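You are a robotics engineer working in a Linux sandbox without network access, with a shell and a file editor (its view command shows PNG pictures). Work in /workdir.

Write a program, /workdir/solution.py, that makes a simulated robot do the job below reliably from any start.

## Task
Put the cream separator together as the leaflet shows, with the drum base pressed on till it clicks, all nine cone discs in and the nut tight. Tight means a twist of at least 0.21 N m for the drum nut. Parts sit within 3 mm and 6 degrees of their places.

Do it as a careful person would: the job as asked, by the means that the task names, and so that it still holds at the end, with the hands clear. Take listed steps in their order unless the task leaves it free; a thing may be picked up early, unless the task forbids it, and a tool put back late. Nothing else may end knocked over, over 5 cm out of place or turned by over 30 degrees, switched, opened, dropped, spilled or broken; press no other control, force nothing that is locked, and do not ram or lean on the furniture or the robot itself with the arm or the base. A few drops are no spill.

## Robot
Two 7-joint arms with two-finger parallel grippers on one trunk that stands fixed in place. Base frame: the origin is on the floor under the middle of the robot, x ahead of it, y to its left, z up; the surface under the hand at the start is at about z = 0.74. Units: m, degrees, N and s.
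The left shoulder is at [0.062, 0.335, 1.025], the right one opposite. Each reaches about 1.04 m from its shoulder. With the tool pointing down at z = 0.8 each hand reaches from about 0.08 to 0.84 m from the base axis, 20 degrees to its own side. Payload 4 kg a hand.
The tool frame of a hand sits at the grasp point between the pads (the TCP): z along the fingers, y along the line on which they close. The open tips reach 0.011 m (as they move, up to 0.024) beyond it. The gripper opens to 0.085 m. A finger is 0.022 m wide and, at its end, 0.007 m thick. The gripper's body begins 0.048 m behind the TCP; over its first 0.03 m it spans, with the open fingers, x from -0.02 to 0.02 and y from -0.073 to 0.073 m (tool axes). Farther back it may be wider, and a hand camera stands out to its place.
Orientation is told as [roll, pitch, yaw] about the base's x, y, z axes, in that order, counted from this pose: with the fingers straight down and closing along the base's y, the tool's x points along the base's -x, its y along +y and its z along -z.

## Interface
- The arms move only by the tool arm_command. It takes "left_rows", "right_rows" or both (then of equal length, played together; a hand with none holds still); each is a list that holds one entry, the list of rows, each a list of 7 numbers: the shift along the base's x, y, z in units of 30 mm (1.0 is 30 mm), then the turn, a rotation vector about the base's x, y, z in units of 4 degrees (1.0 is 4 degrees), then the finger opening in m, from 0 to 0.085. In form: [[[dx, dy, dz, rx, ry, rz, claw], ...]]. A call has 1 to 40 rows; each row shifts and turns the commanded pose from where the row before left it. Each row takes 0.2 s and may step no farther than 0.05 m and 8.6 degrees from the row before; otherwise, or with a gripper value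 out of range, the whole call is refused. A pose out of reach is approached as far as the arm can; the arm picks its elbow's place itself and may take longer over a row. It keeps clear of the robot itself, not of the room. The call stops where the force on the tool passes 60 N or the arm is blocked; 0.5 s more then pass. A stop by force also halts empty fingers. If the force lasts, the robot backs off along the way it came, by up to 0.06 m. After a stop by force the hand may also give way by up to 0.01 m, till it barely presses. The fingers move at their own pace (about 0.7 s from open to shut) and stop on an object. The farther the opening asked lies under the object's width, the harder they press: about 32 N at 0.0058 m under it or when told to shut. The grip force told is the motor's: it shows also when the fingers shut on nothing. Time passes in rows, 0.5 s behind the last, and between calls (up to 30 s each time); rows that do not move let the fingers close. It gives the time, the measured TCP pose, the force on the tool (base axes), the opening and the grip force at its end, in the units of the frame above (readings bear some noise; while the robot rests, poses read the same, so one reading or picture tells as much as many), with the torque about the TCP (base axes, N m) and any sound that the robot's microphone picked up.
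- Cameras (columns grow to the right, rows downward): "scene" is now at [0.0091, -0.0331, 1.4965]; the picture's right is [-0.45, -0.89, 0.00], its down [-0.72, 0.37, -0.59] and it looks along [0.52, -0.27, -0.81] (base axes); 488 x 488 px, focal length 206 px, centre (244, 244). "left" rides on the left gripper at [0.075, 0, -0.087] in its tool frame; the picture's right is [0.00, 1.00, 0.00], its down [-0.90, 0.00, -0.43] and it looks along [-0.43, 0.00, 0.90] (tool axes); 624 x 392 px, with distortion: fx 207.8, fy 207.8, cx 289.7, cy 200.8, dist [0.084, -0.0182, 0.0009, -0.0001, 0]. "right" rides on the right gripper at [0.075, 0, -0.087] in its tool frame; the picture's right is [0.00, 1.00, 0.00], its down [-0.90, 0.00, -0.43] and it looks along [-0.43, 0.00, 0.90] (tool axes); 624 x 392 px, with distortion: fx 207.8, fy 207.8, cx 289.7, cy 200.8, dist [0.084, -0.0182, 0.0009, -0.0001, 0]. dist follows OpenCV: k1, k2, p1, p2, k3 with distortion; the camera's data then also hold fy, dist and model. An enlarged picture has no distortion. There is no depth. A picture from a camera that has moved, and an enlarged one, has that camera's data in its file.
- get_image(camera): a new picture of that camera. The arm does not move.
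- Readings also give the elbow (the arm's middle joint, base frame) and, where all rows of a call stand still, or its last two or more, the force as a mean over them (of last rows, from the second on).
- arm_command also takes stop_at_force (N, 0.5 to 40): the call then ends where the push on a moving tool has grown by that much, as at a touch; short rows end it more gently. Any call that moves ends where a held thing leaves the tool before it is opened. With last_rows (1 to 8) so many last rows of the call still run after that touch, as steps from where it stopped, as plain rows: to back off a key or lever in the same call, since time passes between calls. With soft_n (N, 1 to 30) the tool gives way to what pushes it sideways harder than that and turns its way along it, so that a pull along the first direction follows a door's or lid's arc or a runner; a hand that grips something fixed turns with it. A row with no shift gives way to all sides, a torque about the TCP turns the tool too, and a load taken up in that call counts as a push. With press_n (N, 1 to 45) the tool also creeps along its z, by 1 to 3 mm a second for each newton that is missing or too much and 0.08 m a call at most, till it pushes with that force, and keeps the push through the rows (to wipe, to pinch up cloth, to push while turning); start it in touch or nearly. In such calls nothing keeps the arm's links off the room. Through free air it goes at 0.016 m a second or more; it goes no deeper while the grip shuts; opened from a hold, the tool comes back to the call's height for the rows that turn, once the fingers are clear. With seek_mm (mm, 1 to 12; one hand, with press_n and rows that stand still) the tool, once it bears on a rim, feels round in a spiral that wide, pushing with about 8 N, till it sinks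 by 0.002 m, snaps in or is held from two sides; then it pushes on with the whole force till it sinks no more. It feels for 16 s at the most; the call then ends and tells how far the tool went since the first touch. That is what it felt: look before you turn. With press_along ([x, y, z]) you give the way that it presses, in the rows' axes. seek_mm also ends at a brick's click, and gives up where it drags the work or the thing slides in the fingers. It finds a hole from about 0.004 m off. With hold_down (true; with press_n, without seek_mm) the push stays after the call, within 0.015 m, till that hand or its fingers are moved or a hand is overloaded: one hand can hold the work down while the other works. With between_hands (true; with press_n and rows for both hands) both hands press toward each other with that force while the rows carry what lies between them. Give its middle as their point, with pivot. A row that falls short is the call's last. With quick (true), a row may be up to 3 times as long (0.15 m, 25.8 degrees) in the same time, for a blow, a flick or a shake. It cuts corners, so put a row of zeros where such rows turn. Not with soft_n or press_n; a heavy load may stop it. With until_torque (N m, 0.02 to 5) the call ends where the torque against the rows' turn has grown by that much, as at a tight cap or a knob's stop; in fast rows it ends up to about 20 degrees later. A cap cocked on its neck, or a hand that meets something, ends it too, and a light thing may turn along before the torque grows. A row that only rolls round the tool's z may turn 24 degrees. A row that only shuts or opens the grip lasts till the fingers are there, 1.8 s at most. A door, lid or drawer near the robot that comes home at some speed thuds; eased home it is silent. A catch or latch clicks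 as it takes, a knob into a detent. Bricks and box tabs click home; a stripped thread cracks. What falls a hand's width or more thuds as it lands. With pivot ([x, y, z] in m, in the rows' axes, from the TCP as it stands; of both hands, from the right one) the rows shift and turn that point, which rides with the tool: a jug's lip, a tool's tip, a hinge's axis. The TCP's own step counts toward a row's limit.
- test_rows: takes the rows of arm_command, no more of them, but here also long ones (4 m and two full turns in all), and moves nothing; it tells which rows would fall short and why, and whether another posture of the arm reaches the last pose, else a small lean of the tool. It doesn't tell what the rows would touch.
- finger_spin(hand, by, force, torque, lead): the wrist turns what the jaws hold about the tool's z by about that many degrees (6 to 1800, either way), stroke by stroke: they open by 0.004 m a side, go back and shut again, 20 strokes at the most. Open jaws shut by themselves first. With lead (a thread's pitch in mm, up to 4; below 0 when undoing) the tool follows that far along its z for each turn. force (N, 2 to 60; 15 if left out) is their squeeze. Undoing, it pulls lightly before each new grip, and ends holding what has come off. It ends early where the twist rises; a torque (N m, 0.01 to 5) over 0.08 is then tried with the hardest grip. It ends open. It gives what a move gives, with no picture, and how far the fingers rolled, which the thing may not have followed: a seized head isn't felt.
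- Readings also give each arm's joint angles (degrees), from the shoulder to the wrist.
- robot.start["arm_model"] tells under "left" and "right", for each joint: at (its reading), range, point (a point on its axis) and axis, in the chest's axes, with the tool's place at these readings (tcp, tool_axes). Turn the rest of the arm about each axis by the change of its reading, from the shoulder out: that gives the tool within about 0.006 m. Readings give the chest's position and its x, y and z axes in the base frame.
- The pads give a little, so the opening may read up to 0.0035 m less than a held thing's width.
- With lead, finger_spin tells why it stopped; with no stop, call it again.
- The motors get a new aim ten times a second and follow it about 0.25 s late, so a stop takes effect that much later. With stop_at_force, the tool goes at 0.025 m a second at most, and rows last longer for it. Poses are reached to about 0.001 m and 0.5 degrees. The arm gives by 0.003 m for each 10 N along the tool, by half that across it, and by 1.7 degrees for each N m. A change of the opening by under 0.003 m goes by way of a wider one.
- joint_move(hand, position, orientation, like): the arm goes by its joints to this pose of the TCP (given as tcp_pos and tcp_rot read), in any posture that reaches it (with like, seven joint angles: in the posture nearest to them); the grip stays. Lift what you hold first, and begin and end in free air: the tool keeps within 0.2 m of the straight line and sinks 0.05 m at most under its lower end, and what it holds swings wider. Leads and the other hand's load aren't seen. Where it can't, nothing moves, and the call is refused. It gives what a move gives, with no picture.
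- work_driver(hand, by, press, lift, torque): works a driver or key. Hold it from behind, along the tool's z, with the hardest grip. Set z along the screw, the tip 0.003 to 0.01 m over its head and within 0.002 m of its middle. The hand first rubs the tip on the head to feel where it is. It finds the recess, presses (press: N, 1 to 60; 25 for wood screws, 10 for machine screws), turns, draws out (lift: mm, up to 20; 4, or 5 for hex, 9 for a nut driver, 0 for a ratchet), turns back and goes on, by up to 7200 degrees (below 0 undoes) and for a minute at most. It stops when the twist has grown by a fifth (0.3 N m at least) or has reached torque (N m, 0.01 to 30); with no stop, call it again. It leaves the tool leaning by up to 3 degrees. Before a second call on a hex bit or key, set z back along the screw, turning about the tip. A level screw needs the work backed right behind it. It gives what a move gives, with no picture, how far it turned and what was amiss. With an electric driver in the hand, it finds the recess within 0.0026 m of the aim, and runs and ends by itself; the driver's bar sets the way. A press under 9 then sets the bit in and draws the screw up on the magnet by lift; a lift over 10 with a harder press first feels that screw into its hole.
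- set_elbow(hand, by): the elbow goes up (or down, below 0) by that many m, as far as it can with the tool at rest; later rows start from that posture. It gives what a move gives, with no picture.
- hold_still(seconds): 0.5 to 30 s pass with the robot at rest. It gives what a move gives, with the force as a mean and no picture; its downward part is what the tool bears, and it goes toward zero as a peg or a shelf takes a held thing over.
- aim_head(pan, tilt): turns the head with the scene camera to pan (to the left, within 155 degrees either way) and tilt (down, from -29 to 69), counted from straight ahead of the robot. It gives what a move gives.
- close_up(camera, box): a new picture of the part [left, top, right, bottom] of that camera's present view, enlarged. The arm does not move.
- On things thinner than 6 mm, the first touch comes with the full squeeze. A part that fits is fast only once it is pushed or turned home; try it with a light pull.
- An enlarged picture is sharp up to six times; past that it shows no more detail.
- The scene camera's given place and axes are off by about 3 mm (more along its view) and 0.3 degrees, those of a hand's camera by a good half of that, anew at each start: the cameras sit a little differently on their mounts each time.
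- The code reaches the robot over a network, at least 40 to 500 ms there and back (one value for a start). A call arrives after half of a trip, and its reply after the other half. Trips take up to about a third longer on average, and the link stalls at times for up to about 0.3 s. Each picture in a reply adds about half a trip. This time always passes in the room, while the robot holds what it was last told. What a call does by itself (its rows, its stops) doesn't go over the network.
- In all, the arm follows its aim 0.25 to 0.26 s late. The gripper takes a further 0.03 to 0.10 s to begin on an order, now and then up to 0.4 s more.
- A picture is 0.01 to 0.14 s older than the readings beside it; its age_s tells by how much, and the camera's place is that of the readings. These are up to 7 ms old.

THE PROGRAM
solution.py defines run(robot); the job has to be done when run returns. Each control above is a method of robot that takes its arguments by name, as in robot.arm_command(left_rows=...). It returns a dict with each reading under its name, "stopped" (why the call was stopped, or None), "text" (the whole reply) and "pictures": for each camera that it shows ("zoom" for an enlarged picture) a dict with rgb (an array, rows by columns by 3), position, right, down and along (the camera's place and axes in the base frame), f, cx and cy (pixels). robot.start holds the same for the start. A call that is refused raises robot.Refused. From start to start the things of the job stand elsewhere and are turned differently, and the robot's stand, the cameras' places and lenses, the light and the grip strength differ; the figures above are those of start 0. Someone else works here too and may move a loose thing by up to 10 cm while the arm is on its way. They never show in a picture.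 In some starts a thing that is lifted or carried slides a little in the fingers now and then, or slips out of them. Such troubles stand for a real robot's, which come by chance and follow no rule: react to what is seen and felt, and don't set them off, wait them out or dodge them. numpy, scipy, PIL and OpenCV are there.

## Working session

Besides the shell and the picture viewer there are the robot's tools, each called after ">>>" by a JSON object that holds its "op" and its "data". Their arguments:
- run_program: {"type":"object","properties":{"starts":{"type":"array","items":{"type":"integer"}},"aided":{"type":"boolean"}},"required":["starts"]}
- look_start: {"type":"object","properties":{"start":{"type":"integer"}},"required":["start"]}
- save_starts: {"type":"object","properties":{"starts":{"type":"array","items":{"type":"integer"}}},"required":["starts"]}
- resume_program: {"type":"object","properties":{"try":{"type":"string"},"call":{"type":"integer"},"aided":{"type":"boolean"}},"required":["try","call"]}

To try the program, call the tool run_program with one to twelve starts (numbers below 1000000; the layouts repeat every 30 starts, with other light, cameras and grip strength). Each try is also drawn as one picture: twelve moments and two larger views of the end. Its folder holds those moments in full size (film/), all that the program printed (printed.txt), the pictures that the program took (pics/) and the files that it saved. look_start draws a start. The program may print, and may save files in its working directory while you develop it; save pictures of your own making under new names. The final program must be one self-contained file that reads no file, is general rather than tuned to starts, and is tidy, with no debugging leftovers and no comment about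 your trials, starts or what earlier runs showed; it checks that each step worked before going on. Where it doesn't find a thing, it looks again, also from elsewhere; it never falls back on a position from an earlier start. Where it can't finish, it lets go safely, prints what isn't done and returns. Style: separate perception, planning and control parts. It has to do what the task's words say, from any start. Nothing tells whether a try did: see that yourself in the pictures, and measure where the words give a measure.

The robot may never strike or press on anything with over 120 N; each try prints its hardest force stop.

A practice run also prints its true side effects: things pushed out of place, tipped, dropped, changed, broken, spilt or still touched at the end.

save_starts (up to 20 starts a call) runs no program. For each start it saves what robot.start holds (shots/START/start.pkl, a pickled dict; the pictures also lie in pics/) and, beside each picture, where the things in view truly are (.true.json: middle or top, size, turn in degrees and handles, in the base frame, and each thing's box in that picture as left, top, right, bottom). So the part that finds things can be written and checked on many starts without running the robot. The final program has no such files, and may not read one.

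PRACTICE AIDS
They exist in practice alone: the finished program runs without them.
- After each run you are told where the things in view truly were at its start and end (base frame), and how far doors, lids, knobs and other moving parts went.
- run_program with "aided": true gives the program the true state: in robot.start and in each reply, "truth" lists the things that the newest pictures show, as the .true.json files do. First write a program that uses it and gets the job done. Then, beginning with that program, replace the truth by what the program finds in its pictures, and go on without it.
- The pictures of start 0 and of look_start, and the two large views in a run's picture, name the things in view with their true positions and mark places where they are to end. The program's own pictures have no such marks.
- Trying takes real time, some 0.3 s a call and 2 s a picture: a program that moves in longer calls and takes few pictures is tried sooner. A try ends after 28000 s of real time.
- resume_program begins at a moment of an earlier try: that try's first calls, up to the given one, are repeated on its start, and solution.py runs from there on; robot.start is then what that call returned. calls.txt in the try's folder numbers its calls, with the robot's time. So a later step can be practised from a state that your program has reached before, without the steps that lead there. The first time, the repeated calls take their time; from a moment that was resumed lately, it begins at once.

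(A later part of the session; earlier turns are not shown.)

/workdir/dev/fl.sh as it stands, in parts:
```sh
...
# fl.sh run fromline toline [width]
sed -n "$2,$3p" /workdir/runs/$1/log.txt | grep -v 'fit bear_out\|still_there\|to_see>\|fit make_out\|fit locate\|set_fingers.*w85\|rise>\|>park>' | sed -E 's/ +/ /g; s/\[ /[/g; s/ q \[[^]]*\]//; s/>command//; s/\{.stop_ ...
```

```bash
cd /workdir/runs; for r in 027_start136 027_start138; do n=$(grep -n '^## placed bowl' $r/log.txt | cut -d: -f1); tail -n +$n $r/log.txt | grep -v 'go_round\|raise_elbow' | sed 's/ q \[[^]]*\]//; s/>command//' | cut -c1-170 | head -75; echo; done
```

```text
## placed bowl (-2.0,-0.1,182.1 t0.0 h0.0) right
== checkpoint 394 plug
   fit measure [397] plug (671.8,-595.8,761.0 t99.2 h93.2) step [-0.1 -0.3  3.7  8.8  1.6 -1. ] m0.91 s0.82
   fit measure [401] plug (671.6,-596.1,760.5 t99.1 h94.7) step [-0.2 -0.3 -0.8  0.1  0.3  0.2] m0.86 s0.85
402 1239s tch>take>grasp>glide  r [ 615.8 -658.5  823.2] [ -17   53 -147] F [ 0.2 -0.7  0. ] w42.8  
403 1242s etch>take>grasp>feel  r [ 616.1 -658.9  769.6] [ -17   53 -146] F [-0.2 -0.6 -0.7] w42.8 {'stop_at_force': 5.0} 
404 1244s ch>take>grasp>settle  r [ 614.7 -658.6  770.5] [ -17   53 -146] F [0.  0.  0.3] w42.8  
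405 1245s etch>take>grasp>feel  r [ 615.4 -659.5  766.2] [ -17   53 -147] F [0.4 0.4 0. ] w42.8 {'stop_at_force': 2.5} stopped in row 6 (right hand): TOUCH; 
406 1247s ke>grasp>set_fingers  r [ 615.2 -659.6  766.5] [ -17   53 -147] F [-0.1  0.2 -1. ] w34.2  
   fit measure_load [409] plug (560.5,-179.7,1013.6 t2.4 h0.8) step [ 5.3  1.2 -1.2 -0.1 -2.5  1. ] m0.87 s0.79
   fit follow_stack [409] bowl (555.8,-181.3,922.0 t0.0 h179.8) step [ 0.3 -0.2 -0.1  0.  -0.   0. ] m0.93 s0.89
410 1266s t>insert>stage>glide  r [ 534.7 -181.2 1099.3] [  0 -42  -1] F [-1.1 -0.3  0.1] w34.2  
411 1269s nt>insert>lower>feel  r [ 535.  -181.8 1036.9] [  0 -42  -1] F [ 0.8 -0.3 -0.9] w34.2 {'stop_at_force': 4.0} 
412 1271s nt>insert>lower>feel  r [ 534.6 -181.6 1033.5] [  0 -42  -1] F [ 0.1 -0.2  0.9] w34.2 {'stop_at_force': 4.0} stopped in row 5 (right hand): TOUCH; 
413 1272s nt>insert>lower>feel  r [ 534.1 -181.3 1033.4] [  0 -43  -1] F [-1.  -0.4  0.3] w34.2 {'stop_at_force': 6.0} stopped in row 4 (right hand): TOUCH; 
414 1274s nt>insert>lower>feel  r [ 534.2 -181.7 1033.4] [  0 -43  -1] F [0.6 0.  0.9] w34.2 {'stop_at_force': 8.0} stopped in row 5 (right hand): TOUCH; 
!! Setback: the plug does not go in.
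415 1276s get_clear>rise>glide  r [ 534.8 -182.2 1097.8] [  0 -42  -1] F [ 0.  -0.1 -0.8] w34.2  
== checkpoint 415 plug
   fit measure_load [417] plug (557.9,-181.2,1012.5 t1.1 h-0.3) step [ 2.1  0.2 -1.7  0.1 -1.1 -0.1] m0.70 s0.82
   fit measure_load [417] plug (554.9,-181.3,1009.7 t2.2 h2.8) step [-1.   0.2 -4.5  0.2  2.2  2.9] m0.85 s0.81
   fit follow_stack [417] bowl (555.8,-181.3,921.9 t0.0 h179.8) step [ 0.   0.  -0.1  0.  -0.  -0. ] m0.93 s0.90
418 1280s t>insert>stage>glide  r [ 532.5 -179.9 1104. ] [  0 -44  -4] F [-1.1 -0.5 -0.8] w34.2  
419 1283s nt>insert>lower>feel  r [ 532.  -180.7 1040.5] [  0 -44  -4] F [ 0.8  0.3 -0.2] w34.2 {'stop_at_force': 4.0} 
420 1285s nt>insert>lower>feel  r [ 532.3 -180.2 1032.9] [  0 -44  -4] F [0.  0.  0.2] w34.2 {'stop_at_force': 4.0} stopped in row 6 (right hand): TOUCH; 
421 1286s nt>insert>lower>feel  r [ 532.1 -180.1 1032.8] [  0 -45  -4] F [-0.5  0.1  0.9] w34.2 {'stop_at_force': 6.0} stopped in row 4 (right hand): TOUCH; 
422 1288s nt>insert>lower>feel  r [ 532.8 -179.3 1032.5] [  0 -45  -4] F [-0.8 -0.6  0.6] w34.2 {'stop_at_force': 8.0} stopped in row 4 (right hand): TOUCH; 
!! Setback: the plug does not go in.
423 1290s get_clear>rise>glide  r [ 532.3 -179.9 1101.3] [  0 -44  -4] F [ 0.4  0.2 -0.8] w34.2  
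== checkpoint 423 plug
   fit measure_load [426] plug (443.8,-70.0,803.3 t93.6 h-84.6) step [ 1.1  2.9  1.5 -0.8 -0.4 -0.2] m0.91 s0.85
427 1309s _back>put_down>glide  r [440.2  15.4 821.1] [-5 47 86] F [ 0.3  0.4 -0.1] w34.2  
428 1310s >put_down>lower>feel  r [439.7  15.2 799.7] [-5 48 86] F [ 0.4  0.3 -0.4] w34.2 {'stop_at_force': 4.0} 
429 1314s >put_down>lower>feel  r [439.4  15.3 773.1] [-5 48 86] F [ 0.5 -0.4  1.4] w34.2 {'stop_at_force': 4.0} stopped in row 14 (right hand): TOUCH; 
430 1315s e>let_go>set_fingers  r [439.2  14.8 772.6] [-5 47 86] F [ 0.7 -0.2  0.5] w43.0  
431 1317s n>release>rise>glide  r [439.9  14.8 830.4] [-5 47 86] F [ 0.3  0.9 -0.7] w43.0  
432 1318s on_stack>set_fingers  r [440.   14.9 830.3] [-6 47 86] F [0.3 0.2 0.3] w85.4  
   fit locate_on_stack [435] plug (554.0,-180.5,931.7 t2.6 h177.7) step [-1.8  0.7 -0.4  1.1  2.4 -2.2] m0.18 s0.52
   fit locate_on_stack [435, 437] plug (553.7,-180.9,933.0 t3.4 h178.6) step [-2.   0.4  0.9  1.1  3.2 -1.2] m0.17 s0.68
   fit locate_on_stack [435, 437, 439] plug (553.7,-180.6,929.5 t2.6 h177.7) step [-2.1  0.7 -2.6  0.8  2.5 -2.1] m0.12 s0.65
   fit locate_on_stack [435, 437, 439] plug (554.0,-177.6,931.2 t6.3 h174.4) step [-1.8  3.7 -0.9  4.5  4.4 -5.5] m0.15 s0.68
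   fit locate_on_stack [435, 437, 439] plug (553.7,-182.1,934.0 t5.5 h175.7) step [-2.1 -0.8 -8.1 -3.9  3.9 -3.9] m0.12 s0.69
   fit locate_on_stack [435, 437, 439] plug (555.1,-187.1,959.1 t4.0 h-177.6) step [-0.7 -5.9  2.1 -3.8  1.4  2.7] m0.08 s0.79
   fit locate_on_stack [435, 437, 439] plug (555.3,-185.6,951.4 t3.1 h-178.5) step [-0.5 -4.4  3.3 -3.1 -0.3  1.7] m0.08 s0.78
   fit locate_on_stack [435, 437, 439] plug (554.0,-177.6,931.2 t6.3 h174.5) step [-0.   0.  -0.  -0.  -0.   0.1] m0.16 s0.68
   fit make_out [435, 437, 439, 441, 443, 445] plug (553.7,-178.7,930.5 t6.0 h173.3) step [-0.3 -1.1 -0.7 -1.   0.6 -1.1] m0.12 s0.70
   fit make_out [435, 437, 439, 441, 443, 445] plug (457.4,-159.6,900.9 t96.2 h-68.8) step [-0.3 -5.4 -5.5 -4.1 -2.6 -4.5] m0.29 s0.59
   fit make_out [435, 437, 439, 441, 443, 445] plug (449.5,-79.6,898.9 t90.7 h139.2) step [-3.4 -5.3 -7.5 -1.3  0.4  9. ] m0.19 s0.59
   fit make_out [435, 437, 439, 441, 443, 445] plug (457.5,-156.4,900.5 t2.5 h0.2) step [-2.8  0.1 -0.5  0.2 -2.5  0.2] m0.45 s0.31
   fit make_out [435, 437, 439, 441, 443, 445] plug (457.9,-155.0,900.1 t3.9 h0.2) step [ 0.4  1.4 -0.4  2.4 -0.4  0.1] m0.54 s0.33
   fit make_out [435, 437, 439, 441, 443, 445] plug (456.5,-154.8,901.7 t7.2 h48.4) step [-3.7  1.6  0.7  0.2  7.2  3.2] m0.37 s0.50
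   fit make_out [435, 437, 439, 441, 443, 445] plug (456.4,-153.8,900.9 t7.6 h47.3) step [-0.2  1.  -0.7  1.6  0.2 -1.2] m0.40 s0.50
   fit make_out [435, 437, 439, 441, 443, 445] plug (457.9,-155.8,893.3 t6.2 h93.0) step [-2.4  0.6 -7.7  4.6  4.1  3.1] m0.56 s0.34
   fit make_out [435, 437, 439, 441, 443, 445] plug (457.6,-155.7,893.2 t6.3 h93.4) step [-0.3  0.1 -0.1  0.1  0.1  0.4] m0.52 s0.35
   fit make_out [435, 437, 439, 441, 443, 445] plug (454.2,-152.4,904.0 t10.4 h121.9) step [ -6.1   4.    3.   -1.2  10.4 -12.6] m0.33 s0.47
   fit make_out [435, 437, 439, 441, 443, 445] plug (454.2,-152.3,904.1 t10.4 h121.5) step [ 0.   0.1  0.1  0.  -0.  -0.4] m0.39 s0.48
   fit make_out [435, 437, 439, 441, 443, 445] plug (451.4,-168.2,921.6 t94.3 h-101.1) step [-6.4 -3.9  0.2 -2.3  0.9 -0.6] m0.38 s0.29
   fit make_out [435, 437, 439, 441, 443, 445] plug (451.4,-168.4,921.8 t94.2 h-101.0) step [-0.  -0.2  0.2  0.  -0.  -0. ] m0.40 s0.29
   fit make_out [435, 437, 439, 441, 443, 445] plug (459.9,-84.5,922.0 t91.1 h94.5) step [ 5.  -0.1  0.6 -0.9  0.  -1.1] m0.20 s0.62
   fit make_out [435, 437, 439, 441, 443, 445] plug (458.6,-165.8,918.0 t2.3 h0.4) step [-2.7  0.9  2.   0.9 -2.1  0.4] m0.55 s0.33
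   fit make_out [435, 437, 439, 441, 443, 445] plug (458.6,-164.7,917.5 t3.8 h0.1) step [-0.1  1.1 -0.4  2.1 -0.1 -0.3] m0.55 s0.32
   fit make_out [435, 437, 439, 441, 443, 445] plug (454.6,-162.0,924.0 t9.8 h49.3) step [-6.8  4.6  8.  -1.2  9.8  3.9] m0.33 s0.45
   fit make_out [435, 437, 439, 441, 443, 445] plug (454.5,-161.8,924.9 t9.9 h49.6) step [-0.1  0.2  0.9  0.5  0.1  0.2] m0.31 s0.45
   fit make_out [435, 437, 439, 441, 443, 445] plug (457.3,-165.6,918.6 t8.1 h83.7) step [-4.   1.   2.6 -5.3  6.2 -6.6] m0.54 s0.47
   fit make_out [435, 437, 439, 441, 443, 445] plug (457.4,-165.5,918.3 t8.2 h83.8) step [ 0.   0.1 -0.3 -0.1 -0.   0.1] m0.57 s0.48
   fit make_out [435, 437, 439, 441, 443, 445] plug (455.8,-165.6,918.4 t8.7 h123.4) step [ -5.5   1.1   2.4   2.2   8.4 -11.3] m0.47 s0.40
   fit make_out [435, 437, 439, 441, 443, 445] plug (455.8,-166.0,918.5 t8.4 h121.4) step [-0.1 -0.4  0.1 -0.5 -0.1 -2. ] m0.47 s0.38
   fit make_out [435, 437, 439, 441, 443, 445] plug (462.5,-176.3,932.8 t94.7 h-111.3) step [ 2.5 -2.1 -3.6 -2.8  1.9 -1.8] m0.28 s0.58
   fit make_out [435, 437, 439, 441, 443, 445] plug (455.1,-101.1,926.8 t88.4 h-114.7) step [-0.2 -6.7 -9.6 -3.7  0.7  4.8] m0.28 s0.53
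   fit make_out [435, 437, 439, 441, 443, 445] plug (459.4,-176.0,934.0 t1.8 h-0.4) step [-3.2  0.7  3.   0.9 -1.5 -0.4] m0.61 s0.30
   fit make_out [435, 437, 439, 441, 443, 445] plug (459.3,-174.8,934.3 t2.7 h-1.3) step [-0.1  1.2  0.3  1.4  0.1 -0.8] m0.61 s0.30
   fit make_out [435, 437, 439, 441, 443, 445] plug (458.7,-175.1,926.7 t5.8 h45.6) step [-3.9  1.6 -4.3  0.6  5.7  0.5] m0.32 s0.38
   fit make_out [435, 437, 439, 441, 443, 445] plug (458.7,-174.9,926.0 t5.9 h44.0) step [-0.   0.1 -0.7  0.3  0.  -1.6] m0.31 s0.40
   fit make_out [435, 437, 439, 441, 443, 445] plug (460.6,-176.8,921.3 t4.4 h92.6) step [-2.  -0.1 -9.7  3.9  2.1  2.7] m0.55 s0.30
   fit make_out [435, 437, 439, 441, 443, 445] plug (460.4,-176.7,921.1 t4.5 h92.6) step [-0.2  0.1 -0.1 -0.   0.2  0. ] m0.55 s0.31

## placed bowl (-0.0,0.7,181.7 t0.0 h-0.0) right
== checkpoint 354 plug
   fit measure [356] plug (513.4,-698.4,756.3 t92.9 h85.0) step [-1.1  0.5  0.5  4.3 -0.2  0.2] m0.91 s0.91
   fit measure [358] plug (513.2,-697.9,756.0 t93.8 h91.7) step [-0.2  0.6 -1.   0.7  0.5 -0.1] m0.90 s0.87
359 1121s ere>take>grasp>glide  r [ 552.1 -757.8  825.5] [ -2  -4 123] F [-0.6  0.1  0. ] w43.2  
360 1124s here>take>grasp>feel  r [ 552.5 -758.   775.6] [ -2  -4 123] F [-0.3  0.2 -0.3] w43.2 {'stop_at_force': 5.0} 
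361 1126s here>take>grasp>feel  r [ 552.6 -757.6  769.8] [ -2  -4 123] F [ 0.9  0.7 -0.4] w43.2 {'stop_at_force': 2.5} stopped in row 7 (right hand): TOUCH; 
362 1128s ke>grasp>set_fingers  r [ 552.7 -757.9  771.1] [ -2  -4 123] F [0.2 0.1 3.7] w34.2  
   fit measure_load [364] plug (499.3,-693.0,794.3 t88.8 h42.9) step [-0.8  0.6 -7.1  2.  -3.4 -0. ] m0.89 s0.82
365 1135s where>put_down>glide  r [ 564.2 -658.   818.5] [   0   -7 -150] F [ 0.2 -0.2 -0.4] w34.2  
366 1137s >put_down>lower>feel  r [ 563.9 -656.9  797.5] [   0   -7 -150] F [ 0.2  0.6 -1. ] w34.2 {'stop_at_force': 4.0} 
367 1141s >put_down>lower>feel  r [ 563.5 -657.2  772.6] [   0   -7 -150] F [-0.9  1.   1.5] w34.2 {'stop_at_force': 4.0} stopped in row 13 (right hand): TOUCH; 
368 1142s e>let_go>set_fingers  r [ 563.4 -657.2  772.4] [   0   -7 -150] F [ 0.1 -0.3  0.2] w43.1  
369 1144s n>release>rise>glide  r [ 563.6 -657.7  828.4] [   0   -7 -150] F [ 0.  -0.1 -1. ] w43.1  
   fit measure [371] plug (499.9,-693.8,756.1 t95.4 h-158.2) step [ 0.1 -0.2  0.3 -0.7  2.6 -0.2] m0.91 s0.82
372 1150s new>take>grasp>glide  r [ 567.  -655.5  828.8] [  -1  -20 -150] F [-0.4 -0.6  0.6] w42.7  
373 1154s anew>take>grasp>feel  r [ 566.1 -655.7  778.4] [  -1  -20 -150] F [ 0.6 -0.4 -0.5] w42.7 {'stop_at_force': 5.0} 
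374 1155s ew>take>grasp>settle  r [ 566.2 -655.8  778.9] [  -1  -20 -150] F [ 0.3 -0.3  0.1] w42.7  
375 1156s ew>take>grasp>settle  r [ 566.9 -655.7  777.8] [  -1  -20 -150] F [-0.3  0.3  0.1] w42.7  
376 1158s anew>take>grasp>feel  r [ 567.6 -656.1  772.6] [  -1  -20 -150] F [-0.5  0.1  0.7] w42.7 {'stop_at_force': 2.5} stopped in row 6 (right hand): TOUCH; 
377 1160s ke>grasp>set_fingers  r [ 567.3 -656.5  773.5] [   0  -20 -150] F [ 0.9 -0.4  2. ] w34.0  
   fit measure_load [380] plug (500.2,-269.6,1014.7 t2.7 h77.9) step [ 1.5  5.3 -0.1  2.6  0.3 -0.4] m0.88 s0.76
   fit follow_stack [380] bowl (499.3,-275.1,921.8 t0.0 h-177.0) step [0.3 0.2 0.1 0.  0.  0. ] m0.50 s0.38
   fit follow_stack [382] bowl (499.4,-275.6,921.8 t0.0 h-177.0) step [ 0.3 -0.2  0.1 -0.  -0.   0. ] m0.96 s0.64
   fit measure_load [384] plug (499.7,-275.6,1014.2 t0.3 h77.3) step [ 0.2  0.1 -0.4 -0.3 -0.1 -0.5] m0.94 s0.76
385 1190s p>insert>stage>glide  r [ 494.3 -297.5 1091.3] [   2   73 -100] F [-0.6 -0.3 -0.8] w34.0  
386 1193s up>insert>lower>feel  r [ 494.3 -297.  1029.5] [   2   73 -100] F [-0.4 -0.1 -0.8] w34.0 {'stop_at_force': 4.0} 
387 1196s up>insert>lower>feel  r [ 495.  -297.2 1007.7] [   2   73 -100] F [ 0.6 -0.3  0. ] w34.0 {'stop_at_force': 4.0} stopped in row 12 (right hand): TOUCH; 
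   fit measure_load [388] plug (499.2,-275.1,930.5 t0.1 h78.3) step [-0.5  0.2 -0.2  0.1 -0.1  0.2] m0.95 s0.72
389 1198s e>let_go>set_fingers  r [ 495.  -297.2 1007.7] [   2   73 -100] F [-0.3  1.4  0.6] w43.2  
390 1201s t>release>rise>glide  r [ 494.6 -297.2 1063. ] [  2  73 -99] F [ 0.  -0.3  0.5] w43.2  
   fit measure [393] plug (498.6,-276.1,931.2 t0.2 h78.2) step [-0.6 -1.   0.7 -0.1  0.1 -0.1] m0.91 s0.51
394 1213s tch>take>grasp>glide  r [ 498.7 -276.  1080.4] [  0   0 168] F [0.5 0.2 0. ] w27.8  
395 1216s etch>take>grasp>feel  r [ 498.5 -276.1 1025.3] [  0   0 168] F [ 0.9 -0.2  0.1] w27.8 {'stop_at_force': 5.0} 
396 1218s ke>grasp>set_fingers  r [ 498.4 -276.1 1025.4] [  0   0 168] F [-0.5  0.   0.5] w9.9  
   fit measure_load [398] plug (498.5,-275.7,1014.0 t0.6 h3.1) step [-0.2  0.1 -0.7 -0.3 -0.1  0.2] m0.81 s0.52
   fit measure_load [398] plug (498.5,-275.3,1012.9 t1.2 h2.9) step [-0.2  0.5 -1.9 -0.9 -0.2  0. ] m0.83 s0.53
   fit follow_stack [398] bowl (499.1,-275.8,921.7 t0.0 h-177.0) step [-0.3 -0.3  0.  -0.  -0.   0. ] m0.97 s0.89
399 1226s t>insert>stage>glide  r [ 499.3 -275.6 1109.8] [ 0  0 93] F [0.4 0.  0.3] w9.9  
400 1229s nt>insert>lower>feel  r [ 498.5 -276.  1045.8] [ 1  0 93] F [-0.3  0.1 -0.5] w9.9 {'stop_at_force': 4.0} 
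401 1230s >insert>lower>settle  r [ 498.6 -276.1 1045.8] [ 1  0 93] F [-0.2  0.6 -0.4] w9.9  
402 1234s nt>insert>lower>feel  r [ 499.4 -275.8 1025.7] [ 1  0 93] F [0.2 0.4 0.4] w9.9 {'stop_at_force': 4.0} stopped in row 11 (right hand): TOUCH; 
   fit measure_load [403] plug (498.5,-274.8,929.8 t0.5 h3.0) step [-0.2  0.6 -1.  -0.3  0.2 -0.1] m0.72 s0.48
   fit measure_load [403] plug (498.5,-271.1,924.5 t2.9 h2.9) step [-0.2  4.3 -6.3  2.7  0.1 -0.2] m0.78 s0.38
!! Setback: the plug has shifted in the fingers.
404 1237s get_clear>rise>glide  r [ 499.  -276.2 1114.1] [ 1  0 93] F [-0.1 -0.3 -0.9] w9.9  
== checkpoint 404 plug
   fit measure_load [406] plug (499.6,-277.7,1015.9 t1.1 h3.1) step [ 0.5 -1.4  1.2 -0.9  0.1  0.2] m0.81 s0.43
   fit measure_load [406] plug (499.7,-280.1,1020.4 t3.5 h3.0) step [ 0.6 -3.8  5.8 -3.3  0.   0.1] m0.80 s0.43
   fit follow_stack [406] bowl (499.0,-275.7,921.7 t0.0 h-177.0) step [-0.1  0.1  0.   0.   0.  -0. ] m0.98 s0.87
407 1241s t>insert>stage>glide  r [ 498.9 -276.3 1114.9] [ 0  2 93] F [-0.3 -0.6  0.2] w9.9  
408 1245s nt>insert>lower>feel  r [ 498.7 -275.5 1052.3] [ 0  2 93] F [0.2 0.7 0.6] w9.9 {'stop_at_force': 4.0} 
409 1248s nt>insert>lower>feel  r [ 498.2 -275.5 1025.6] [ 0  2 93] F [0.4 0.7 0.6] w9.9 {'stop_at_force': 4.0} stopped in row 12 (right hand): TOUCH; 
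   fit measure_load [410] plug (497.5,-275.2,925.0 t0.6 h3.0) step [-1.1  0.5 -0.6  0.2  0.5 -0.2] m0.76 s0.36
   fit measure_load [410] plug (498.0,-276.3,927.5 t1.5 h2.9) step [-0.5 -0.6  2.  -1.5  0.  -0.3] m0.81 s0.44
!! Setback: the plug has shifted in the fingers.
411 1252s get_clear>rise>glide  r [ 498.  -275.9 1113.2] [ 0  2 93] F [-0.2 -0.4 -0.2] w9.9  
== checkpoint 411 plug
   fit measure_load [414] plug (498.5,-426.2,792.3 t0.6 h-131.9) step [ 0.1  0.6  0.4 -0.4  0.2  0.1] m0.87 s0.40
415 1268s _back>put_down>glide  r [ 497.7 -426.8  893.1] [  0   2 -42] F [-0.3  0.9 -0.4] w9.9  
416 1269s >put_down>lower>feel  r [ 497.7 -426.9  872.8] [  0   2 -42] F [ 0.5  0.4 -0.8] w9.9 {'stop_at_force': 4.0} 
417 1270s >put_down>lower>feel  r [ 497.9 -427.2  873.4] [  0   2 -42] F [ 0.9 -0.9 -0.1] w9.9 {'stop_at_force': 4.0} 
418 1272s e>let_go>set_fingers  r [ 497.9 -427.2  873.4] [  0   2 -42] F [ 0.1 -0.2  0.2] w42.8  
419 1275s n>release>rise>glide  r [ 497.9 -426.6  944.5] [  0   2 -42] F [ 0.2 -0.2  0.5] w42.8  
420 1276s on_stack>set_fingers  r [ 497.9 -426.6  944.3] [  0   2 -42] F [ 0.3 -0.4  0.3] w85.1  
   fit locate_on_stack [421] plug (499.0,-275.7,931.7 t0.0 h-177.0) step [0. 0. 0. 0. 0. 0.] m0.00 s0.00
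   fit locate_on_stack [421, 423] plug (494.9,-276.6,931.0 t4.7 h-177.1) step [-4.1 -0.9 -0.8 -1.9  4.3 -0. ] m0.21 s0.58
   fit locate_on_stack [421, 423, 426] plug (500.7,-275.9,931.7 t1.2 h-175.0) step [ 1.7 -0.2 -0.   0.1 -1.2  2. ] m0.12 s0.70
   fit locate_on_stack [421, 423, 426, 428] plug (499.3,-278.4,932.6 t3.4 h-177.4) step [ 0.3 -2.7  0.9 -3.1 -1.6 -0.4] m0.12 s0.70
   fit locate_on_stack [421, 423, 426, 428] plug (501.2,-281.5,931.0 t9.1 h-174.2) step [ 2.2 -5.8 -0.8 -6.8 -6.1  2.4] m0.17 s0.71
   fit locate_on_stack [421, 423, 426, 428] plug (496.0,-276.5,933.1 t2.3 h-170.6) step [-3.  -0.8 -8.6 -1.3 -2.   6.3] m0.13 s0.72
   fit locate_on_stack [421, 423, 426, 428] plug (498.2,-271.6,948.9 t5.9 h-178.0) step [-0.7  4.1 -7.8  5.2  2.8 -1.2] m0.08 s0.77
   fit locate_on_stack [421, 423, 426, 428] plug (497.6,-276.3,937.9 t5.0 h-176.6) step [-1.4 -0.6 -9.8 -3.9  3.1  0.5] m0.08 s0.71
   fit locate_on_stack [421, 423, 426, 428] plug (501.5,-281.6,931.4 t9.5 h-172.4) step [ 0.3 -0.2  0.4 -0.3 -0.3  1.8] m0.17 s0.72
   fit make_out [421, 423, 426, 428, 430, 432, 435] plug (500.7,-281.3,930.4 t8.5 h-170.8) step [-0.8  0.3 -0.9  0.1  1.5  1.6] m0.16 s0.71
```

```bash
cd /workdir/runs/027_start131; sed -n 490,660p log.txt | grep -v 'raise_elbow' | sed 's/ q \[[^]]*\]//; s/>command//; s/ F \[[^]]*\]//' | cut -c1-150 | awk '/make_out/{c++; if (c%4!=1) next} {print}' | head -90; cd /workdir/dev; cat src/32_search.py
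```

```text
   fit find_label [319] label (569.0,-285.0,740.0 t0.0 h93.8) step [-0.   0.1 -0.  -0.  -0.   9.9] m0.40 s0.26
   fit find_label [319] label (569.0,-285.2,740.0 t0.0 h92.7) step [-0.  -0.1 -0.  -0.  -0.  -6.2] m0.39 s0.22
   fit find_label [319] label (569.0,-285.0,740.0 t0.0 h118.4) step [0.  0.1 0.  0.  0.  4.5] m0.31 s0.52
   fit find_label [319] label (569.1,-284.9,740.0 t0.0 h132.2) step [ 0.1  0.2  0.  -0.   0.   3.3] m0.37 s0.57
   fit find_label [319] label (568.9,-285.0,740.0 t0.0 h135.1) step [-0.1  0.1 -0.  -0.  -0.  -8.8] m0.32 s0.50
   fit find_label [319] label (569.5,-285.1,740.1 t0.0 h173.4) step [ 0.5 -0.   0.1  0.   0.  14.5] m0.78 s0.50
320 957s avel>travel>go_round  r [ 513.6 -680.6  863.4] [   0    0 -102] w69.9  
   fit measure [321] cream spout (462.9,-667.9,748.0 t0.1 h-102.2) step [ 0.2  2.  -0.3  0.1 -0.2 -0.2] m0.97 s0.96
322 959s tch>take>grasp>glide  r [ 516.  -679.9  848.4] [   0    0 -102] w17.2  
323 962s etch>take>grasp>feel  r [ 516.7 -680.5  793.7] [   0    0 -102] w17.2 {'stop_at_force': 5.0} 
324 963s ke>grasp>set_fingers  r [ 516.7 -680.5  794.1] [   0    0 -102] w4.6  
325 969s avel>travel>go_round  r [ 574.2 -455.   888.4] [   0    0 -137] w0.0  stopped in row 20 (right hand): the held thing left the tool; the comma
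!! Setback: the cream spout left the fingers.
326 970s et_clear>set_fingers  r [ 573.1 -455.   885.3] [   0    0 -137] w4.1  
== checkpoint 326 cream spout
327 973s avel>travel>go_round  r [ 404.5 -282.1  913.7] [   0    0 -135] w85.3  
   fit find_label [328] label (570.0,-285.3,740.2 t0.0 h173.6) step [ 1.  -0.1  0.2  0.   0.   0.2] m0.72 s0.32
   fit find_label [328] label (569.9,-285.4,740.2 t0.0 h173.5) step [  0.8  -0.2   0.2   0.    0.  -15. ] m0.77 s0.50
   fit find_label [328] label (569.5,-284.8,740.0 t0.0 h-149.8) step [ 0.5  0.3 -0.  -0.   0.   6.8] m0.51 s0.40
   fit find_label [328] label (568.8,-285.1,740.0 t0.0 h-159.1) step [ -0.2  -0.   -0.    0.   -0.  -17.5] m0.26 s0.51
   fit find_label [328] label (569.0,-285.2,740.0 t0.0 h-135.0) step [ 0.  -0.   0.   0.   0.  -8.4] m0.07 s0.35
   fit find_label [328] label (569.0,-285.1,740.0 t0.0 h-111.6) step [0. 0. 0. 0. 0. 0.] m0.00 s0.00
   fit find_label [328] label (569.0,-285.1,740.0 t0.0 h-96.6) step [0. 0. 0. 0. 0. 0.] m0.00 s0.00
   fit find_label [328] label (569.0,-285.1,740.0 t0.0 h-81.6) step [0. 0. 0. 0. 0. 0.] m0.00 s0.00
   fit find_label [328] label (569.0,-285.1,740.0 t0.0 h-66.6) step [0. 0. 0. 0. 0. 0.] m0.00 s0.00
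   fit find_label [328] label (569.0,-285.1,740.0 t0.0 h-51.6) step [0. 0. 0. 0. 0. 0.] m0.00 s0.00
   fit find_label [328] label (569.0,-285.1,740.0 t0.0 h-36.6) step [0. 0. 0. 0. 0. 0.] m0.00 s0.00
   fit find_label [328] label (569.0,-285.1,740.0 t0.0 h-21.6) step [0. 0. 0. 0. 0. 0.] m0.00 s0.00
   fit find_label [328] label (569.0,-285.1,740.0 t0.0 h-6.6) step [0. 0. 0. 0. 0. 0.] m0.00 s0.00
   fit find_label [328] label (569.0,-285.1,740.0 t0.0 h8.4) step [0. 0. 0. 0. 0. 0.] m0.00 s0.00
   fit find_label [328] label (569.0,-285.1,740.0 t0.0 h23.4) step [0. 0. 0. 0. 0. 0.] m0.00 s0.00
   fit find_label [328] label (569.0,-285.1,740.0 t0.0 h38.4) step [0. 0. 0. 0. 0. 0.] m0.00 s0.00
   fit find_label [328] label (569.0,-285.1,740.0 t0.0 h53.4) step [0. 0. 0. 0. 0. 0.] m0.00 s0.00
   fit find_label [328] label (569.0,-285.1,740.0 t0.0 h68.4) step [0. 0. 0. 0. 0. 0.] m0.00 s0.00
   fit find_label [328] label (569.0,-285.1,740.0 t0.0 h83.4) step [0. 0. 0. 0. 0. 0.] m0.00 s0.00
   fit find_label [328] label (569.0,-285.1,740.0 t0.0 h102.8) step [-0.   0.1 -0.   0.  -0.   4.4] m0.32 s0.19
   fit find_label [328] label (569.3,-285.6,740.1 t0.0 h112.6) step [ 0.3 -0.5  0.1  0.   0.  -0.8] m0.26 s0.25
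   fit find_label [328] label (569.1,-285.3,740.0 t0.0 h131.1) step [ 0.1 -0.2  0.   0.   0.   2.6] m0.32 s0.48
   fit find_label [328] label (569.2,-285.3,740.0 t0.0 h142.7) step [ 0.2 -0.2  0.   0.   0.  -0.7] m0.34 s0.51
   fit find_label [328] label (569.8,-285.4,740.2 t0.0 h173.4) step [ 0.8 -0.3  0.2  0.   0.  15. ] m0.75 s0.48
329 979s avel>travel>go_round  r [ 528.4 -421.7 1021.5] [   0    0 -135] w85.3  
   fit still_there [330] bowl (627.5,-458.9,747.6 t0.2 h0.0) step [ 1.   2.1 -0.5 -0.  -0.  -0. ] m0.90 s1.00
   fit still_there [330] float chamber (707.9,-633.0,746.6 t0.4 h-0.0) step [ 0.9  0.9 -1.7 -0.3  0.3 -0. ] m0.88 s0.46
   fit still_there [330] float (430.7,-153.0,748.5 t1.9 h0.0) step [ 4.2 -0.2 -1.  -3.  -3.7 -0. ] m0.90 s0.22
   fit still_there [330] plug (683.7,-749.4,741.9 t84.0 h123.6) step [ 0.3  2.8 -7.1  3.1  2.9  0.6] m0.74 s0.67
331 991s avel>travel>go_round  r [ 383.3 -372.6  968.9] [   0    0 -135] w85.3  
333 997s avel>travel>go_round  r [ 361.6 -479.4  971.5] [  0   0 105] w85.3  
   fit make_out [332, 334] cream spout (531.2,-453.5,814.2 t46.8 h-158.6) step [ -2.   10.2 -14.4  -0.5   5.7  11.4] m0.21 s1.00
   fit make_out [332, 334] cream spout (527.6,-458.7,775.4 t22.1 h-90.4) step [-0.3  0.2  0.8  1.9  0.3 -0.9] m0.38 s0.92
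   fit make_out [332, 334] cream spout (515.0,-467.6,805.2 t146.5 h-91.3) step [ 0.1 -0.  -0.1  0.2 -0.1 -0. ] m0.46 s0.86
   fit make_out [332, 334] cream spout (531.4,-461.4,777.9 t21.3 h-92.9) step [ 0.3  0.  -0.  -1.  -0.8  2.2] m0.42 s0.97
   fit make_out [332, 334] cream spout (512.3,-462.0,807.1 t143.0 h-92.8) step [-0.  -0.  -0.2 -0.8 -0.3  0.6] m0.47 s0.89
   fit make_out [332, 334] cream spout (512.9,-462.3,805.4 t143.4 h175.7) step [-4.1 -2.8 -6.  -0.4 -6.6 -4.4] m0.45 s0.92
   fit make_out [332, 334] cream spout (523.0,-460.5,797.7 t162.8 h-133.9) step [-1.1 -5.9  4.5 -0.9 -3.9 -6.4] m0.38 s0.87
   fit make_out [332, 334] cream spout (512.6,-467.6,809.5 t149.9 h-151.6) step [ 5.3  5.5 -2.  -7.1 -2.7 -5.9] m0.41 s0.91
335 1011s avel>travel>go_round  r [ 639.7 -612.6  956.7] [  0 -15  45] w85.3  
   fit still_there [336] bowl (626.8,-458.8,747.0 t0.1 h-0.0) step [ 0.3  2.2 -1.  -0.1  0.2 -0. ] m0.78 s0.80
   fit still_there [336] float chamber (707.1,-631.9,747.9 t0.2 h0.0) step [ 0.1  2.  -0.5 -0.   0.2 -0. ] m0.93 s0.75
   fit still_there [336] float (428.6,-153.6,747.5 t1.2 h-0.0) step [ 2.1 -0.7 -2.  -1.  -1.9 -0.1] m0.92 s0.74
   fit still_there [336] plug (682.4,-749.1,748.8 t84.9 h134.8) step [-1.   3.1 -0.2 -0.3  2.4 -0.5] m0.83 s0.54
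337 1023s avel>travel>go_round  r [ 327.2 -524.8  960. ] [  0   0 120] w85.3  
   fit still_there [338] bowl (627.0,-458.7,747.9 t0.0 h0.0) step [ 0.5  2.3 -0.2  0.   0.1 -0. ] m0.68 s0.35
   fit still_there [338] float chamber (707.0,-633.9,748.4 t0.4 h0.0) step [0. 0. 0. 0. 0. 0.] m0.00 s0.00
   fit still_there [338] float (427.2,-153.7,747.6 t2.2 h0.0) step [ 0.6 -0.8 -1.9 -0.5 -0.6  0. ] m0.70 s0.17
   fit still_there [338] plug (683.4,-752.2,749.0 t87.3 h114.8) step [0. 0. 0. 0. 0. 0.] m0.00 s0.00
339 1035s avel>travel>go_round  r [ 652.9 -321.8  929.1] [  0   0 120] w85.3  
341 1044s avel>travel>go_round  r [ 520.4 -437.1  979.7] [  0   0 -90] w85.3  
343 1053s avel>travel>go_round  r [ 424.9 -294.   979.6] [ 0  0 36] w85.3  
344 1056s avel>travel>go_round  r [ 423.1 -290.7  932.3] [  0 -15  30] w85.3  
   fit make_out [340, 342, 345] cream spout (524.3,-466.2,776.8 t11.1 h0.5) step [ 2.7 -2.7 -2.7 -5.8 -9.4  0.1] m0.22 s0.98
   fit make_out [340, 342, 345] cream spout (521.7,-467.3,776.1 t12.3 h44.3) step [-6.9  4.  -0.3  1.1 -2.9 -6.8] m0.24 s0.94
   fit make_out [340, 342, 345] cream spout (518.5,-464.0,760.6 t3.1 h5.4) step [ 1.5 -0.6 -0.9  1.8  2.6  5.4] m0.20 s0.93
   fit make_out [340, 342, 345] cream spout (534.6,-467.4,798.0 t163.8 h75.4) step [-2.3  1.1 -4.3 -1.4 -6.2 -0.1] m0.22 s0.82
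346 1082s park>travel>go_round  r [ 373.6 -649.3 1147. ] [   0    0 -136] w85.3  
347 1083s park>travel>go_round  r [ 370.8 -661.1 1149.6] [   0    0 -130] w85.3  
348 1088s avel>travel>go_round  l [ 432.1  242.7 1160.7] [  0   0 110] w85.3  
350 1094s park>travel>go_round  l [ 371.4  659.8 1150.1] [  0   0 130] w85.3  
351 1100s avel>travel>go_round  r [ 450.1  -33.2 1160.3] [  0   0 -69] w85.3  
353 1104s avel>travel>go_round  r [ 460.7 -316.9 1160.4] [  0   0 -69] w85.3  
355 1108s avel>travel>go_round  r [ 446.  -632.  1159.1] [  0   0 -69] w85.3  
   fit still_there [349] bowl (626.5,-461.0,748.1 t0.1 h0.0) step [0. 0. 0. 0. 0. 0.] m0.00 s0.00
   fit still_there [349] float chamber (707.0,-633.9,748.4 t0.4 h0.0) step [0. 0. 0. 0. 0. 0.] m0.00 s0.00
   fit still_there [349] float (426.5,-152.9,749.5 t3.0 h0.0) step [0. 0. 0. 0. 0. 0.] m0.00 s0.00
   fit still_there [349] plug (683.4,-752.2,749.0 t87.3 h114.8) step [0. 0. 0. 0. 0. 0.] m0.00 s0.00
   fit still_there [352] bowl (626.5,-461.0,748.1 t0.1 h0.0) step [0. 0. 0. 0. 0. 0.] m0.00 s0.00
   fit still_there [352] float chamber (707.0,-633.9,748.4 t0.4 h0.0) step [0. 0. 0. 0. 0. 0.] m0.00 s0.00
   fit still_there [352] float (428.5,-153.6,746.2 t1.9 h0.1) step [ 2.  -0.7 -3.3 -3.9 -1.3  0.2] m1.00 s0.76
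   fit still_there [352] plug (683.4,-752.2,749.0 t87.3 h114.8) step [0. 0. 0. 0. 0. 0.] m0.00 s0.00
   fit still_there [354] bowl (627.9,-459.1,746.5 t0.2 h0.0) step [ 1.4  1.9 -1.6  0.  -0.1  0. ] m0.85 s0.67
   fit still_there [354] float chamber (707.0,-633.9,748.4 t0.4 h0.0) step [0. 0. 0. 0. 0. 0.] m0.00 s0.00
def edge_directions(rgb, grain):
    """For each pixel, the cosine and sine of twice the bearing across its edge, weighted by the edge's clearness."""
    across, along = (cv2.Sobel(rgb, -1, *order, scale=1 / 8) for order in ((1, 0), (0, 1)))
    xx, yy, xy = (np.einsum('ijk,ijk->ij', a, b) for a, b in ((across, across), (along, along), (across, along)))
    return np.stack([xx - yy, 2 * xy]) / (xx + yy + (1.5 * grain) ** 2)


class Sheet:
    """A level rectangle of cells, onto which pictures are laid as if seen from straight above."""

    def __init__(self, corners, cell):
        (left, near), (right, far) = np.min(corners, 0)[:2], np.max(corners, 0)[:2]
        self.cell = cell
        self.places = np.stack(np.meshgrid(np.arange(left, right, cell), np.arange(near, far, cell)), -1)

    @classmethod
    def under(cls, view, height):
        """The sheet that the view covers."""
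        corners = view.onto_level(np.array(list(product(*zip((0, 0), view.size)))), height)
        return cls(corners, max(1.0, np.sqrt(np.ptp(corners[:, :2], axis=0).prod() / view.size.prod())))

    def picture(self, view, height):
        """What the view shows of the level at this height, and where it shows it."""
        pixels = view.project(np.insert(self.places, 2, height, axis=-1))
        return view.sample(pixels), view.shows(pixels)

    def roundness(self, view, radius, height):
        """For each place, how much of a level circle round it runs along edges of the picture."""
        rgb, shown = self.picture(view, height)
        span = int(radius / self.cell) + 3
        y, x = np.mgrid[-span:span + 1, -span:span + 1]
        band = np.exp(-0.5 * (np.hypot(x, y) - radius / self.cell) ** 2)
        return sum(cv2.filter2D(field * shown, -1, band * wave(2 * np.arctan2(y, x)) / band.sum(),
                                borderType=cv2.BORDER_CONSTANT)
                   for field, wave in zip(edge_directions(rgb, view.grain), (np.cos, np.sin)))


def with_heading(views, thing):
    """The thing, if it is a spout, turned about its axis so that its snout lies where its colour shows."""
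    if thing.shape not in SPOUTS:
        return thing
    poses = [thing.pose.spun(yaw) for yaw in range(0, 360, 3)]
    shares = sum(colour_share(view, np.array([pose @ SNOUT for pose in poses]), thing.shape.colour) for view in views)
    return Thing(thing.shape, poses[np.argmax(ndimage.gaussian_filter1d(shares, 1.5, mode='wrap'))])


def faces_so(views, thing, if_hidden):
    """Whether the views show the thing's snout, if it has one, where its pose puts it."""
    if thing.shape not in SPOUTS:
        return True
    snout = thing.pose @ SNOUT
    shares = [colour_share(view, snout[None, seen], thing.shape.colour)[0]
              for view in views if (seen := view.sees(snout, [])).sum() > 5]
    return max(shares) > 0.3 if shares else if_hidden


def find_label(view, stack):
    """The pose of the stack's base with the heading at which the view plainly shows its label, or None."""
    fits = [fit([view], Thing(LABEL, pose), Slack(0.3, 0.3, 0.05, 8), [Thing(HOUSING, pose), *stack[1:]], pose.p, 30)
            for pose in stack[0].pose.spun(ALL_ROUND)]
    best = max(fits, key=lambda found: found.match * (found.seen > 0.24))
    return yawed(best.pose.heading, stack[0].pose.p) if best.match > 0.68 and best.seen > 0.24 else None


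def round_guesses(view, shape, sheet, level, count):
    """Upright poses on this level at which the picture shows the shape's main circles and its colour."""
    score = np.mean([sheet.roundness(view, radius, level + height) for radius, height in shape.circles[:3]], 0)
    peaks = (score == ndimage.maximum_filter(score, 9)) & (score > 0.17)
    if not peaks.any():
        return []
    places = np.insert(sheet.places[peaks][np.argsort(-score[peaks])], 2, level, axis=1)
    coloured = colour_share(view, places[:, None] + shape.face_points, shape.colour) > 0.45
    return [Pose(place) for place in places[coloured][:count]]


def plug_guesses(view, sheet, level):
    """Poses of the plug, lying either way round or standing, for each green patch of its size."""
    rgb, shown = sheet.picture(view, level + 4)
    patches, count = ndimage.label(ndimage.binary_opening(has_colour(rgb, 'green') * shown))
    areas = np.bincount(patches.ravel()) * sheet.cell ** 2
    guesses = []
    for index in np.flatnonzero((areas > 200) & (areas < 3000)):
        places = sheet.places[patches == index]
        direction = np.linalg.svd(places - places.mean(0), full_matrices=False)[2][0]
        extent = (places - places.mean(0)) @ direction
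        middle = np.r_[places.mean(0) + direction * (extent.min() + extent.max()) / 2, level + 4]
        for way in (0, 180):
            lying = turned(pitch=92, yaw=bearing(direction) + way)
            guesses.append(Pose(middle - 40 * lying[:, 2], lying))
        standing = view.onto_level(view.project(middle), level + 65) - 65 * UP
        guesses += [Pose(standing, turned(yaw=yaw)) for yaw in (0, 45, 90, 135)]
    return guesses


def rating(views, shape, found, others):
    """How well a fit bears out that it is this shape, from 0 to 1."""
    toppling = shape is PLUG and 5 < found.pose.tilt < 60
    colour = own_colour(views, Thing(shape, found.pose), others)
    return found.match * min(1.0, found.seen / 0.6) * min(1.0, colour / 0.8) * (0.7 if toppling else 1.0)


def bear_out(view, shape, guesses, slack, others):
    """Those of the guesses that a fit bears out, as sightings (rating, thing)."""
    sightings = []
    for guess in guesses:
        rough = fit([view], Thing(shape, guess), slack, others, tries=60)
        if rough.match > 0.3:
            fine = fit([view], with_heading([view], Thing(shape, rough.pose)), Slack(1.5, 4, 3), others, tries=20)
            sightings.append((rating([view], shape, fine, others), Thing(shape, fine.pose)))
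    return [entry for entry in sightings if entry[0] > 0.55]


def search(view, shape, level, count, others):
    """Sightings of everything at about this level that looks like the shape as it is laid out."""
    sheet = Sheet.under(view, level)
    guesses = plug_guesses(view, sheet, level) if shape is PLUG else round_guesses(view, shape, sheet, level, count)
    return bear_out(view, shape, guesses, Slack(4, 6, 5, 10), others)


ATTITUDES = np.array([turned(pitch=tilt, yaw=yaw) for tilt in range(0, 181, 15)
                      for yaw in np.linspace(0, 360, int(24 * np.sin(np.radians(tilt))) + 1, endpoint=False)])


def strange_edges(view, known, blur):
    """The directions of those edges of the view that the known things do not account for."""
    fields, taken = np.dstack(edge_directions(view.rgb, view.grain)), np.zeros(view.rgb.shape[:2], np.uint8)
    for thing in known:
        if thing.shape.circles:
            points, directions = thing.shape.contour(thing.pose.inverse @ view.camera.p)
            strokes = np.stack([view.project(thing.pose @ (points + side * directions)) for side in (-2.5, 2.5)], 1)
            strokes = strokes[view.sees(thing.pose @ points, known)].astype(np.int32)
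            cv2.polylines(taken, list(strokes), False, 1, int(blur) + 3)
    fields = cv2.GaussianBlur(fields * (1 - taken[..., None]), (0, 0), blur)
    fields[[0, -1]] = fields[:, [0, -1]] = 0
    return fields


def edge_scores(view, shape, poses, places, known):
    """How well the view's edges bear out the shape in each of the poses, shifted to each of the places."""
    centre = places.mean(0)
    fields = strange_edges(view, known, 1.3 * view.focal / np.linalg.norm(centre - view.camera.p))
    scores = np.zeros((len(poses.p), len(places)), np.float32)
    for pose, row in zip(poses, scores):
        there = pose.shifted(centre)
        points, directions = shape.contour(there.inverse @ view.camera.p)
        visible = np.flatnonzero(view.unhidden(there @ points, [Thing(shape, there)]))
        chosen = visible[::len(visible) // 50 + 1]
        along = view.project(there @ (points + directions)[chosen]) - view.project(there @ points[chosen])
        doubled = 2 * np.arctan2(along[:, 0], -along[:, 1])
        wanted = np.c_[np.cos(doubled), np.sin(doubled)].astype(np.float32)
        if len(chosen) > 12 and np.linalg.norm(wanted.mean(0)) < 0.6:  # seen edge on, it would match any straight line
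            row[:] = np.concatenate([
                np.einsum('ijk,jk->i', sample(fields, view.project_sums(batch, pose @ points[chosen])), wanted)
                for batch in np.array_split(places, len(places) // 4000 + 1)]) / len(chosen) * len(visible) ** 0.25
    return scores


def cuts_into(thing, others, depth):
    """Whether the thing would reach so deep into one of the others, or be that very one."""
    return any(min(clearance(thing.skin(), [other], 0), clearance(other.skin(), [thing], 0)) < -depth
               or other.shape is thing.shape and np.linalg.norm(other.middle - thing.middle) < 2.8 for other in others)


def tumbled_guesses(views, shape, places, others):
    """Likely poses of the shape in any attitude, with its lowest point at the height of one of the places."""
    places = places[np.any([view.shows(view.project(places)) for view in views], 0)]
    if not len(places):
        return []
    if shape is PLUG:
        levels = np.arange(places[:, 2].min(), places[:, 2].max() + 1, 15)
        return [guess for view, level in product(views, levels)
                for guess in plug_guesses(view, Sheet.under(view, level), level)
                if not cuts_into(Thing(shape, guess), others, 5)]
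    poses = Pose(-(ATTITUDES @ shape.ball[0]) * (1, 1, 0) - (ATTITUDES[:, 2] @ shape.skin().T).min(1)[:, None] * UP,
                 ATTITUDES)
    scores = sum(edge_scores(view, shape, poses, places, others) for view in views)
    tops = np.argsort(-scores, axis=1)[:, :60]
    turns, spots = np.repeat(np.arange(len(tops)), tops.shape[1]), tops.ravel()
    worth, poses = scores[turns, spots], poses[turns].shifted(places[spots])
    skins = poses.p[:, None] + shape.skin()[::len(shape.skin()) // 60 + 1] @ poses.R.transpose(0, 2, 1)
    for other in others:
        near = np.flatnonzero(np.linalg.norm(poses.p - other.middle, axis=1) < other.radius + 2 * shape.ball[1])
        worth[near[other.distance(skins[near]).min(1) < -4]] = 0
    guesses = []
    while len(guesses) < 16 and worth.max() > 0:
        guesses.append(poses[worth.argmax()])
        apart = np.linalg.norm(poses.p - guesses[-1].p, axis=1)
        worth[apart < 15] *= 0.93
        worth[(apart < 8) & (angle_between(poses.axis, guesses[-1].axis) < 20)] = 0
    return guesses


def search_tumbled(view, shape, places, others):
    """Sightings of the shape, however it lies at one of the places."""
    guesses = tumbled_guesses([view], shape, places, others)
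    return [entry for entry in bear_out(view, shape, guesses, Slack(3, 8, 8, 8), others) if entry[0] > 0.68]


def make_out(views, shape, places, others, guesses=()):
    """A part that may have fallen, as several views together show it; None if they do not bear it out."""
    best, part = 0.62, None
    for guess in [*guesses, *tumbled_guesses(views, shape, places, others)]:
        rough = fit(views, Thing(shape, guess), Slack(4, 6, 6, 8), others, tries=60)
        if rough.match > 0.3:
            fine = fit(views, with_heading(views, Thing(shape, rough.pose)), Slack(1.5, 2, 3), others, tries=30)
            worth = rating(views, shape, fine, others) + 0.03 * (fine.pose.tilt < 10)
            if worth > best and not cuts_into(Thing(shape, fine.pose), others, 3):
                best, part = worth, Thing(shape, fine.pose)
    if part and shape in REVERSIBLE and part.pose.tilt > 90:
        part.pose = part.pose @ Pose(REVERSIBLE[shape] * UP, turned(roll=180))
    return part


def still_there(view, thing, others):
    """False if the view shows the thing's place well, and does not show it there."""
    found = fit([view], thing, Slack(2.5, 4, 3), others, tries=20)
    return found.seen < 0.5 or found.match > 0.55


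def overlapping(one, other):
    """Whether two sightings claim the same piece of the table."""
    if PLUG in (one.shape, other.shape):
        return np.linalg.norm((one.middle - other.middle)[:2]) < 10
    widths = [max(r for r, _ in thing.shape.outline) for thing in (one, other)]
    return np.linalg.norm((one.pose.p - other.pose.p)[:2]) < 0.7 * sum(widths)


def pick_out(sightings, wanted, known=()):
    """Sightings of the wanted shapes that overlap neither each other nor known things.

    Where two claim one place, the one that explains more edges wins.
    """
    def evidence(sighting):
        return (sighting[0] - 0.58) * sum(radius for radius, _ in sighting[1].shape.circles) ** 0.75

    wanted, chosen = list(wanted), []
    for _, thing in sorted(sightings, key=evidence, reverse=True):
        if thing.shape in wanted and not any(overlapping(thing, other) for other in [*chosen, *known]):
            chosen.append(thing)
            wanted.remove(thing.shape)
    return chosen


def find_mats(views):
    sheet = Sheet([(150, -1000), (1000, 550)], 2.0)
    teal = 0.0
    for view in views:
        rgb, shown = sheet.picture(view, TABLE_HEIGHT + MAT_THICKNESS)
        teal = teal + has_colour(rgb, 'teal') * shown
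    patches, count = ndimage.label(ndimage.binary_opening(teal, np.ones((13, 13))))
    mats = []
    for index in range(1, count + 1):
        places = sheet.places[patches == index]
        if len(places) * sheet.cell ** 2 > 20000:
            middle, (length, width), yaw = cv2.minAreaRect(places.astype(np.float32))
            block = ((-length / 2 - 1, -width / 2 - 1, 0), (length / 2 + 1, width / 2 + 1, MAT_THICKNESS))
            mats.append(Thing(Shape('mat', blocks=(block,)), yawed(yaw, (*middle, TABLE_HEIGHT))))
    return mats


def find_leaflet(view):
    """The leaflet, as the leaning board that is brighter than what lies round it, or None."""
    def border(inset):
        corners = [(0, 210 - inset, inset), (0, 210 - inset, 300 - inset), (0, inset - 210, 300 - inset),
                   (0, inset - 210, inset)]
        return np.concatenate([np.linspace(corners[i - 1], corners[i], 9)[1:-1] for i in range(4)])

    places = np.insert(Sheet([(500, -600), (1050, 300)], 7.0).places.reshape(-1, 2), 2, TABLE_HEIGHT, axis=1)
    best, pose = 0.0, None
    for yaw in range(-30, 31, 3):
        leaning = Pose(R=turned(pitch=LEAFLET_LEAN, yaw=yaw))
        inside, outside = (view.sample(view.project(places[:, None] + leaning @ border(inset))).mean(-1)
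                           for inset in (7, -7))
        contrast = np.tanh(np.log((inside + 1) / (outside + 1)) / 0.1).mean(1)
        if contrast.max() > best:
            best, pose = contrast.max(), leaning.shifted(places[contrast.argmax()])
    return Thing(LEAFLET, pose) if best > 0.5 else None


def calibrate(views, thing, camera):
    """Corrects the camera's mount and the thing's place till all views agree about the thing.

    The thing is round and stands upright at a known height. Returns whether they came to agree.
    """
    doubt = np.array([2, 2, 4, 0.2, 0.2, 0.2, 100, 100, 0.1, 0.05, 0.05, 0.05])
    error = camera.mount_error
    for slack in (Slack(4, 5, 1.5), Slack(1, 1, 0.7), Slack(0.5, 0.5, 0.4)):
        fits = [fit([view], thing, slack, tries=100) for view in views]
        if not all(found.good for found in fits):
            return False
        normal = np.diag(doubt ** -2.0)
        goal = normal @ np.r_[-error, np.zeros(6)]
        for view, found in zip(views, fits):
            axes, lever = view.camera.R, found.pivot - view.camera.p
            effect = np.hstack([np.zeros((6, 6)), np.eye(6)])
            effect[:3, :3], effect[3:, 3:6] = -axes, -axes
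            effect[:3, 3:6] = -np.radians(np.cross(axes.T, lever).T)
            normal += effect.T @ found.weight @ effect
            goal += effect.T @ found.weight @ np.r_[found.pivot - thing.middle, thing.pose.step_to(found.pose)[3:]]
        change, step = np.linalg.solve(normal, goal).reshape(2, 6)
        error = error + change
        thing.pose = thing.pose.shifted(step[:3] * (1, 1, 0))
        for view in views:
            view.correct(error)
    if max(np.linalg.norm(found.pivot - thing.middle) for found in fits) > 1.5:
        return False
    camera.mount_error = error
    return True
```

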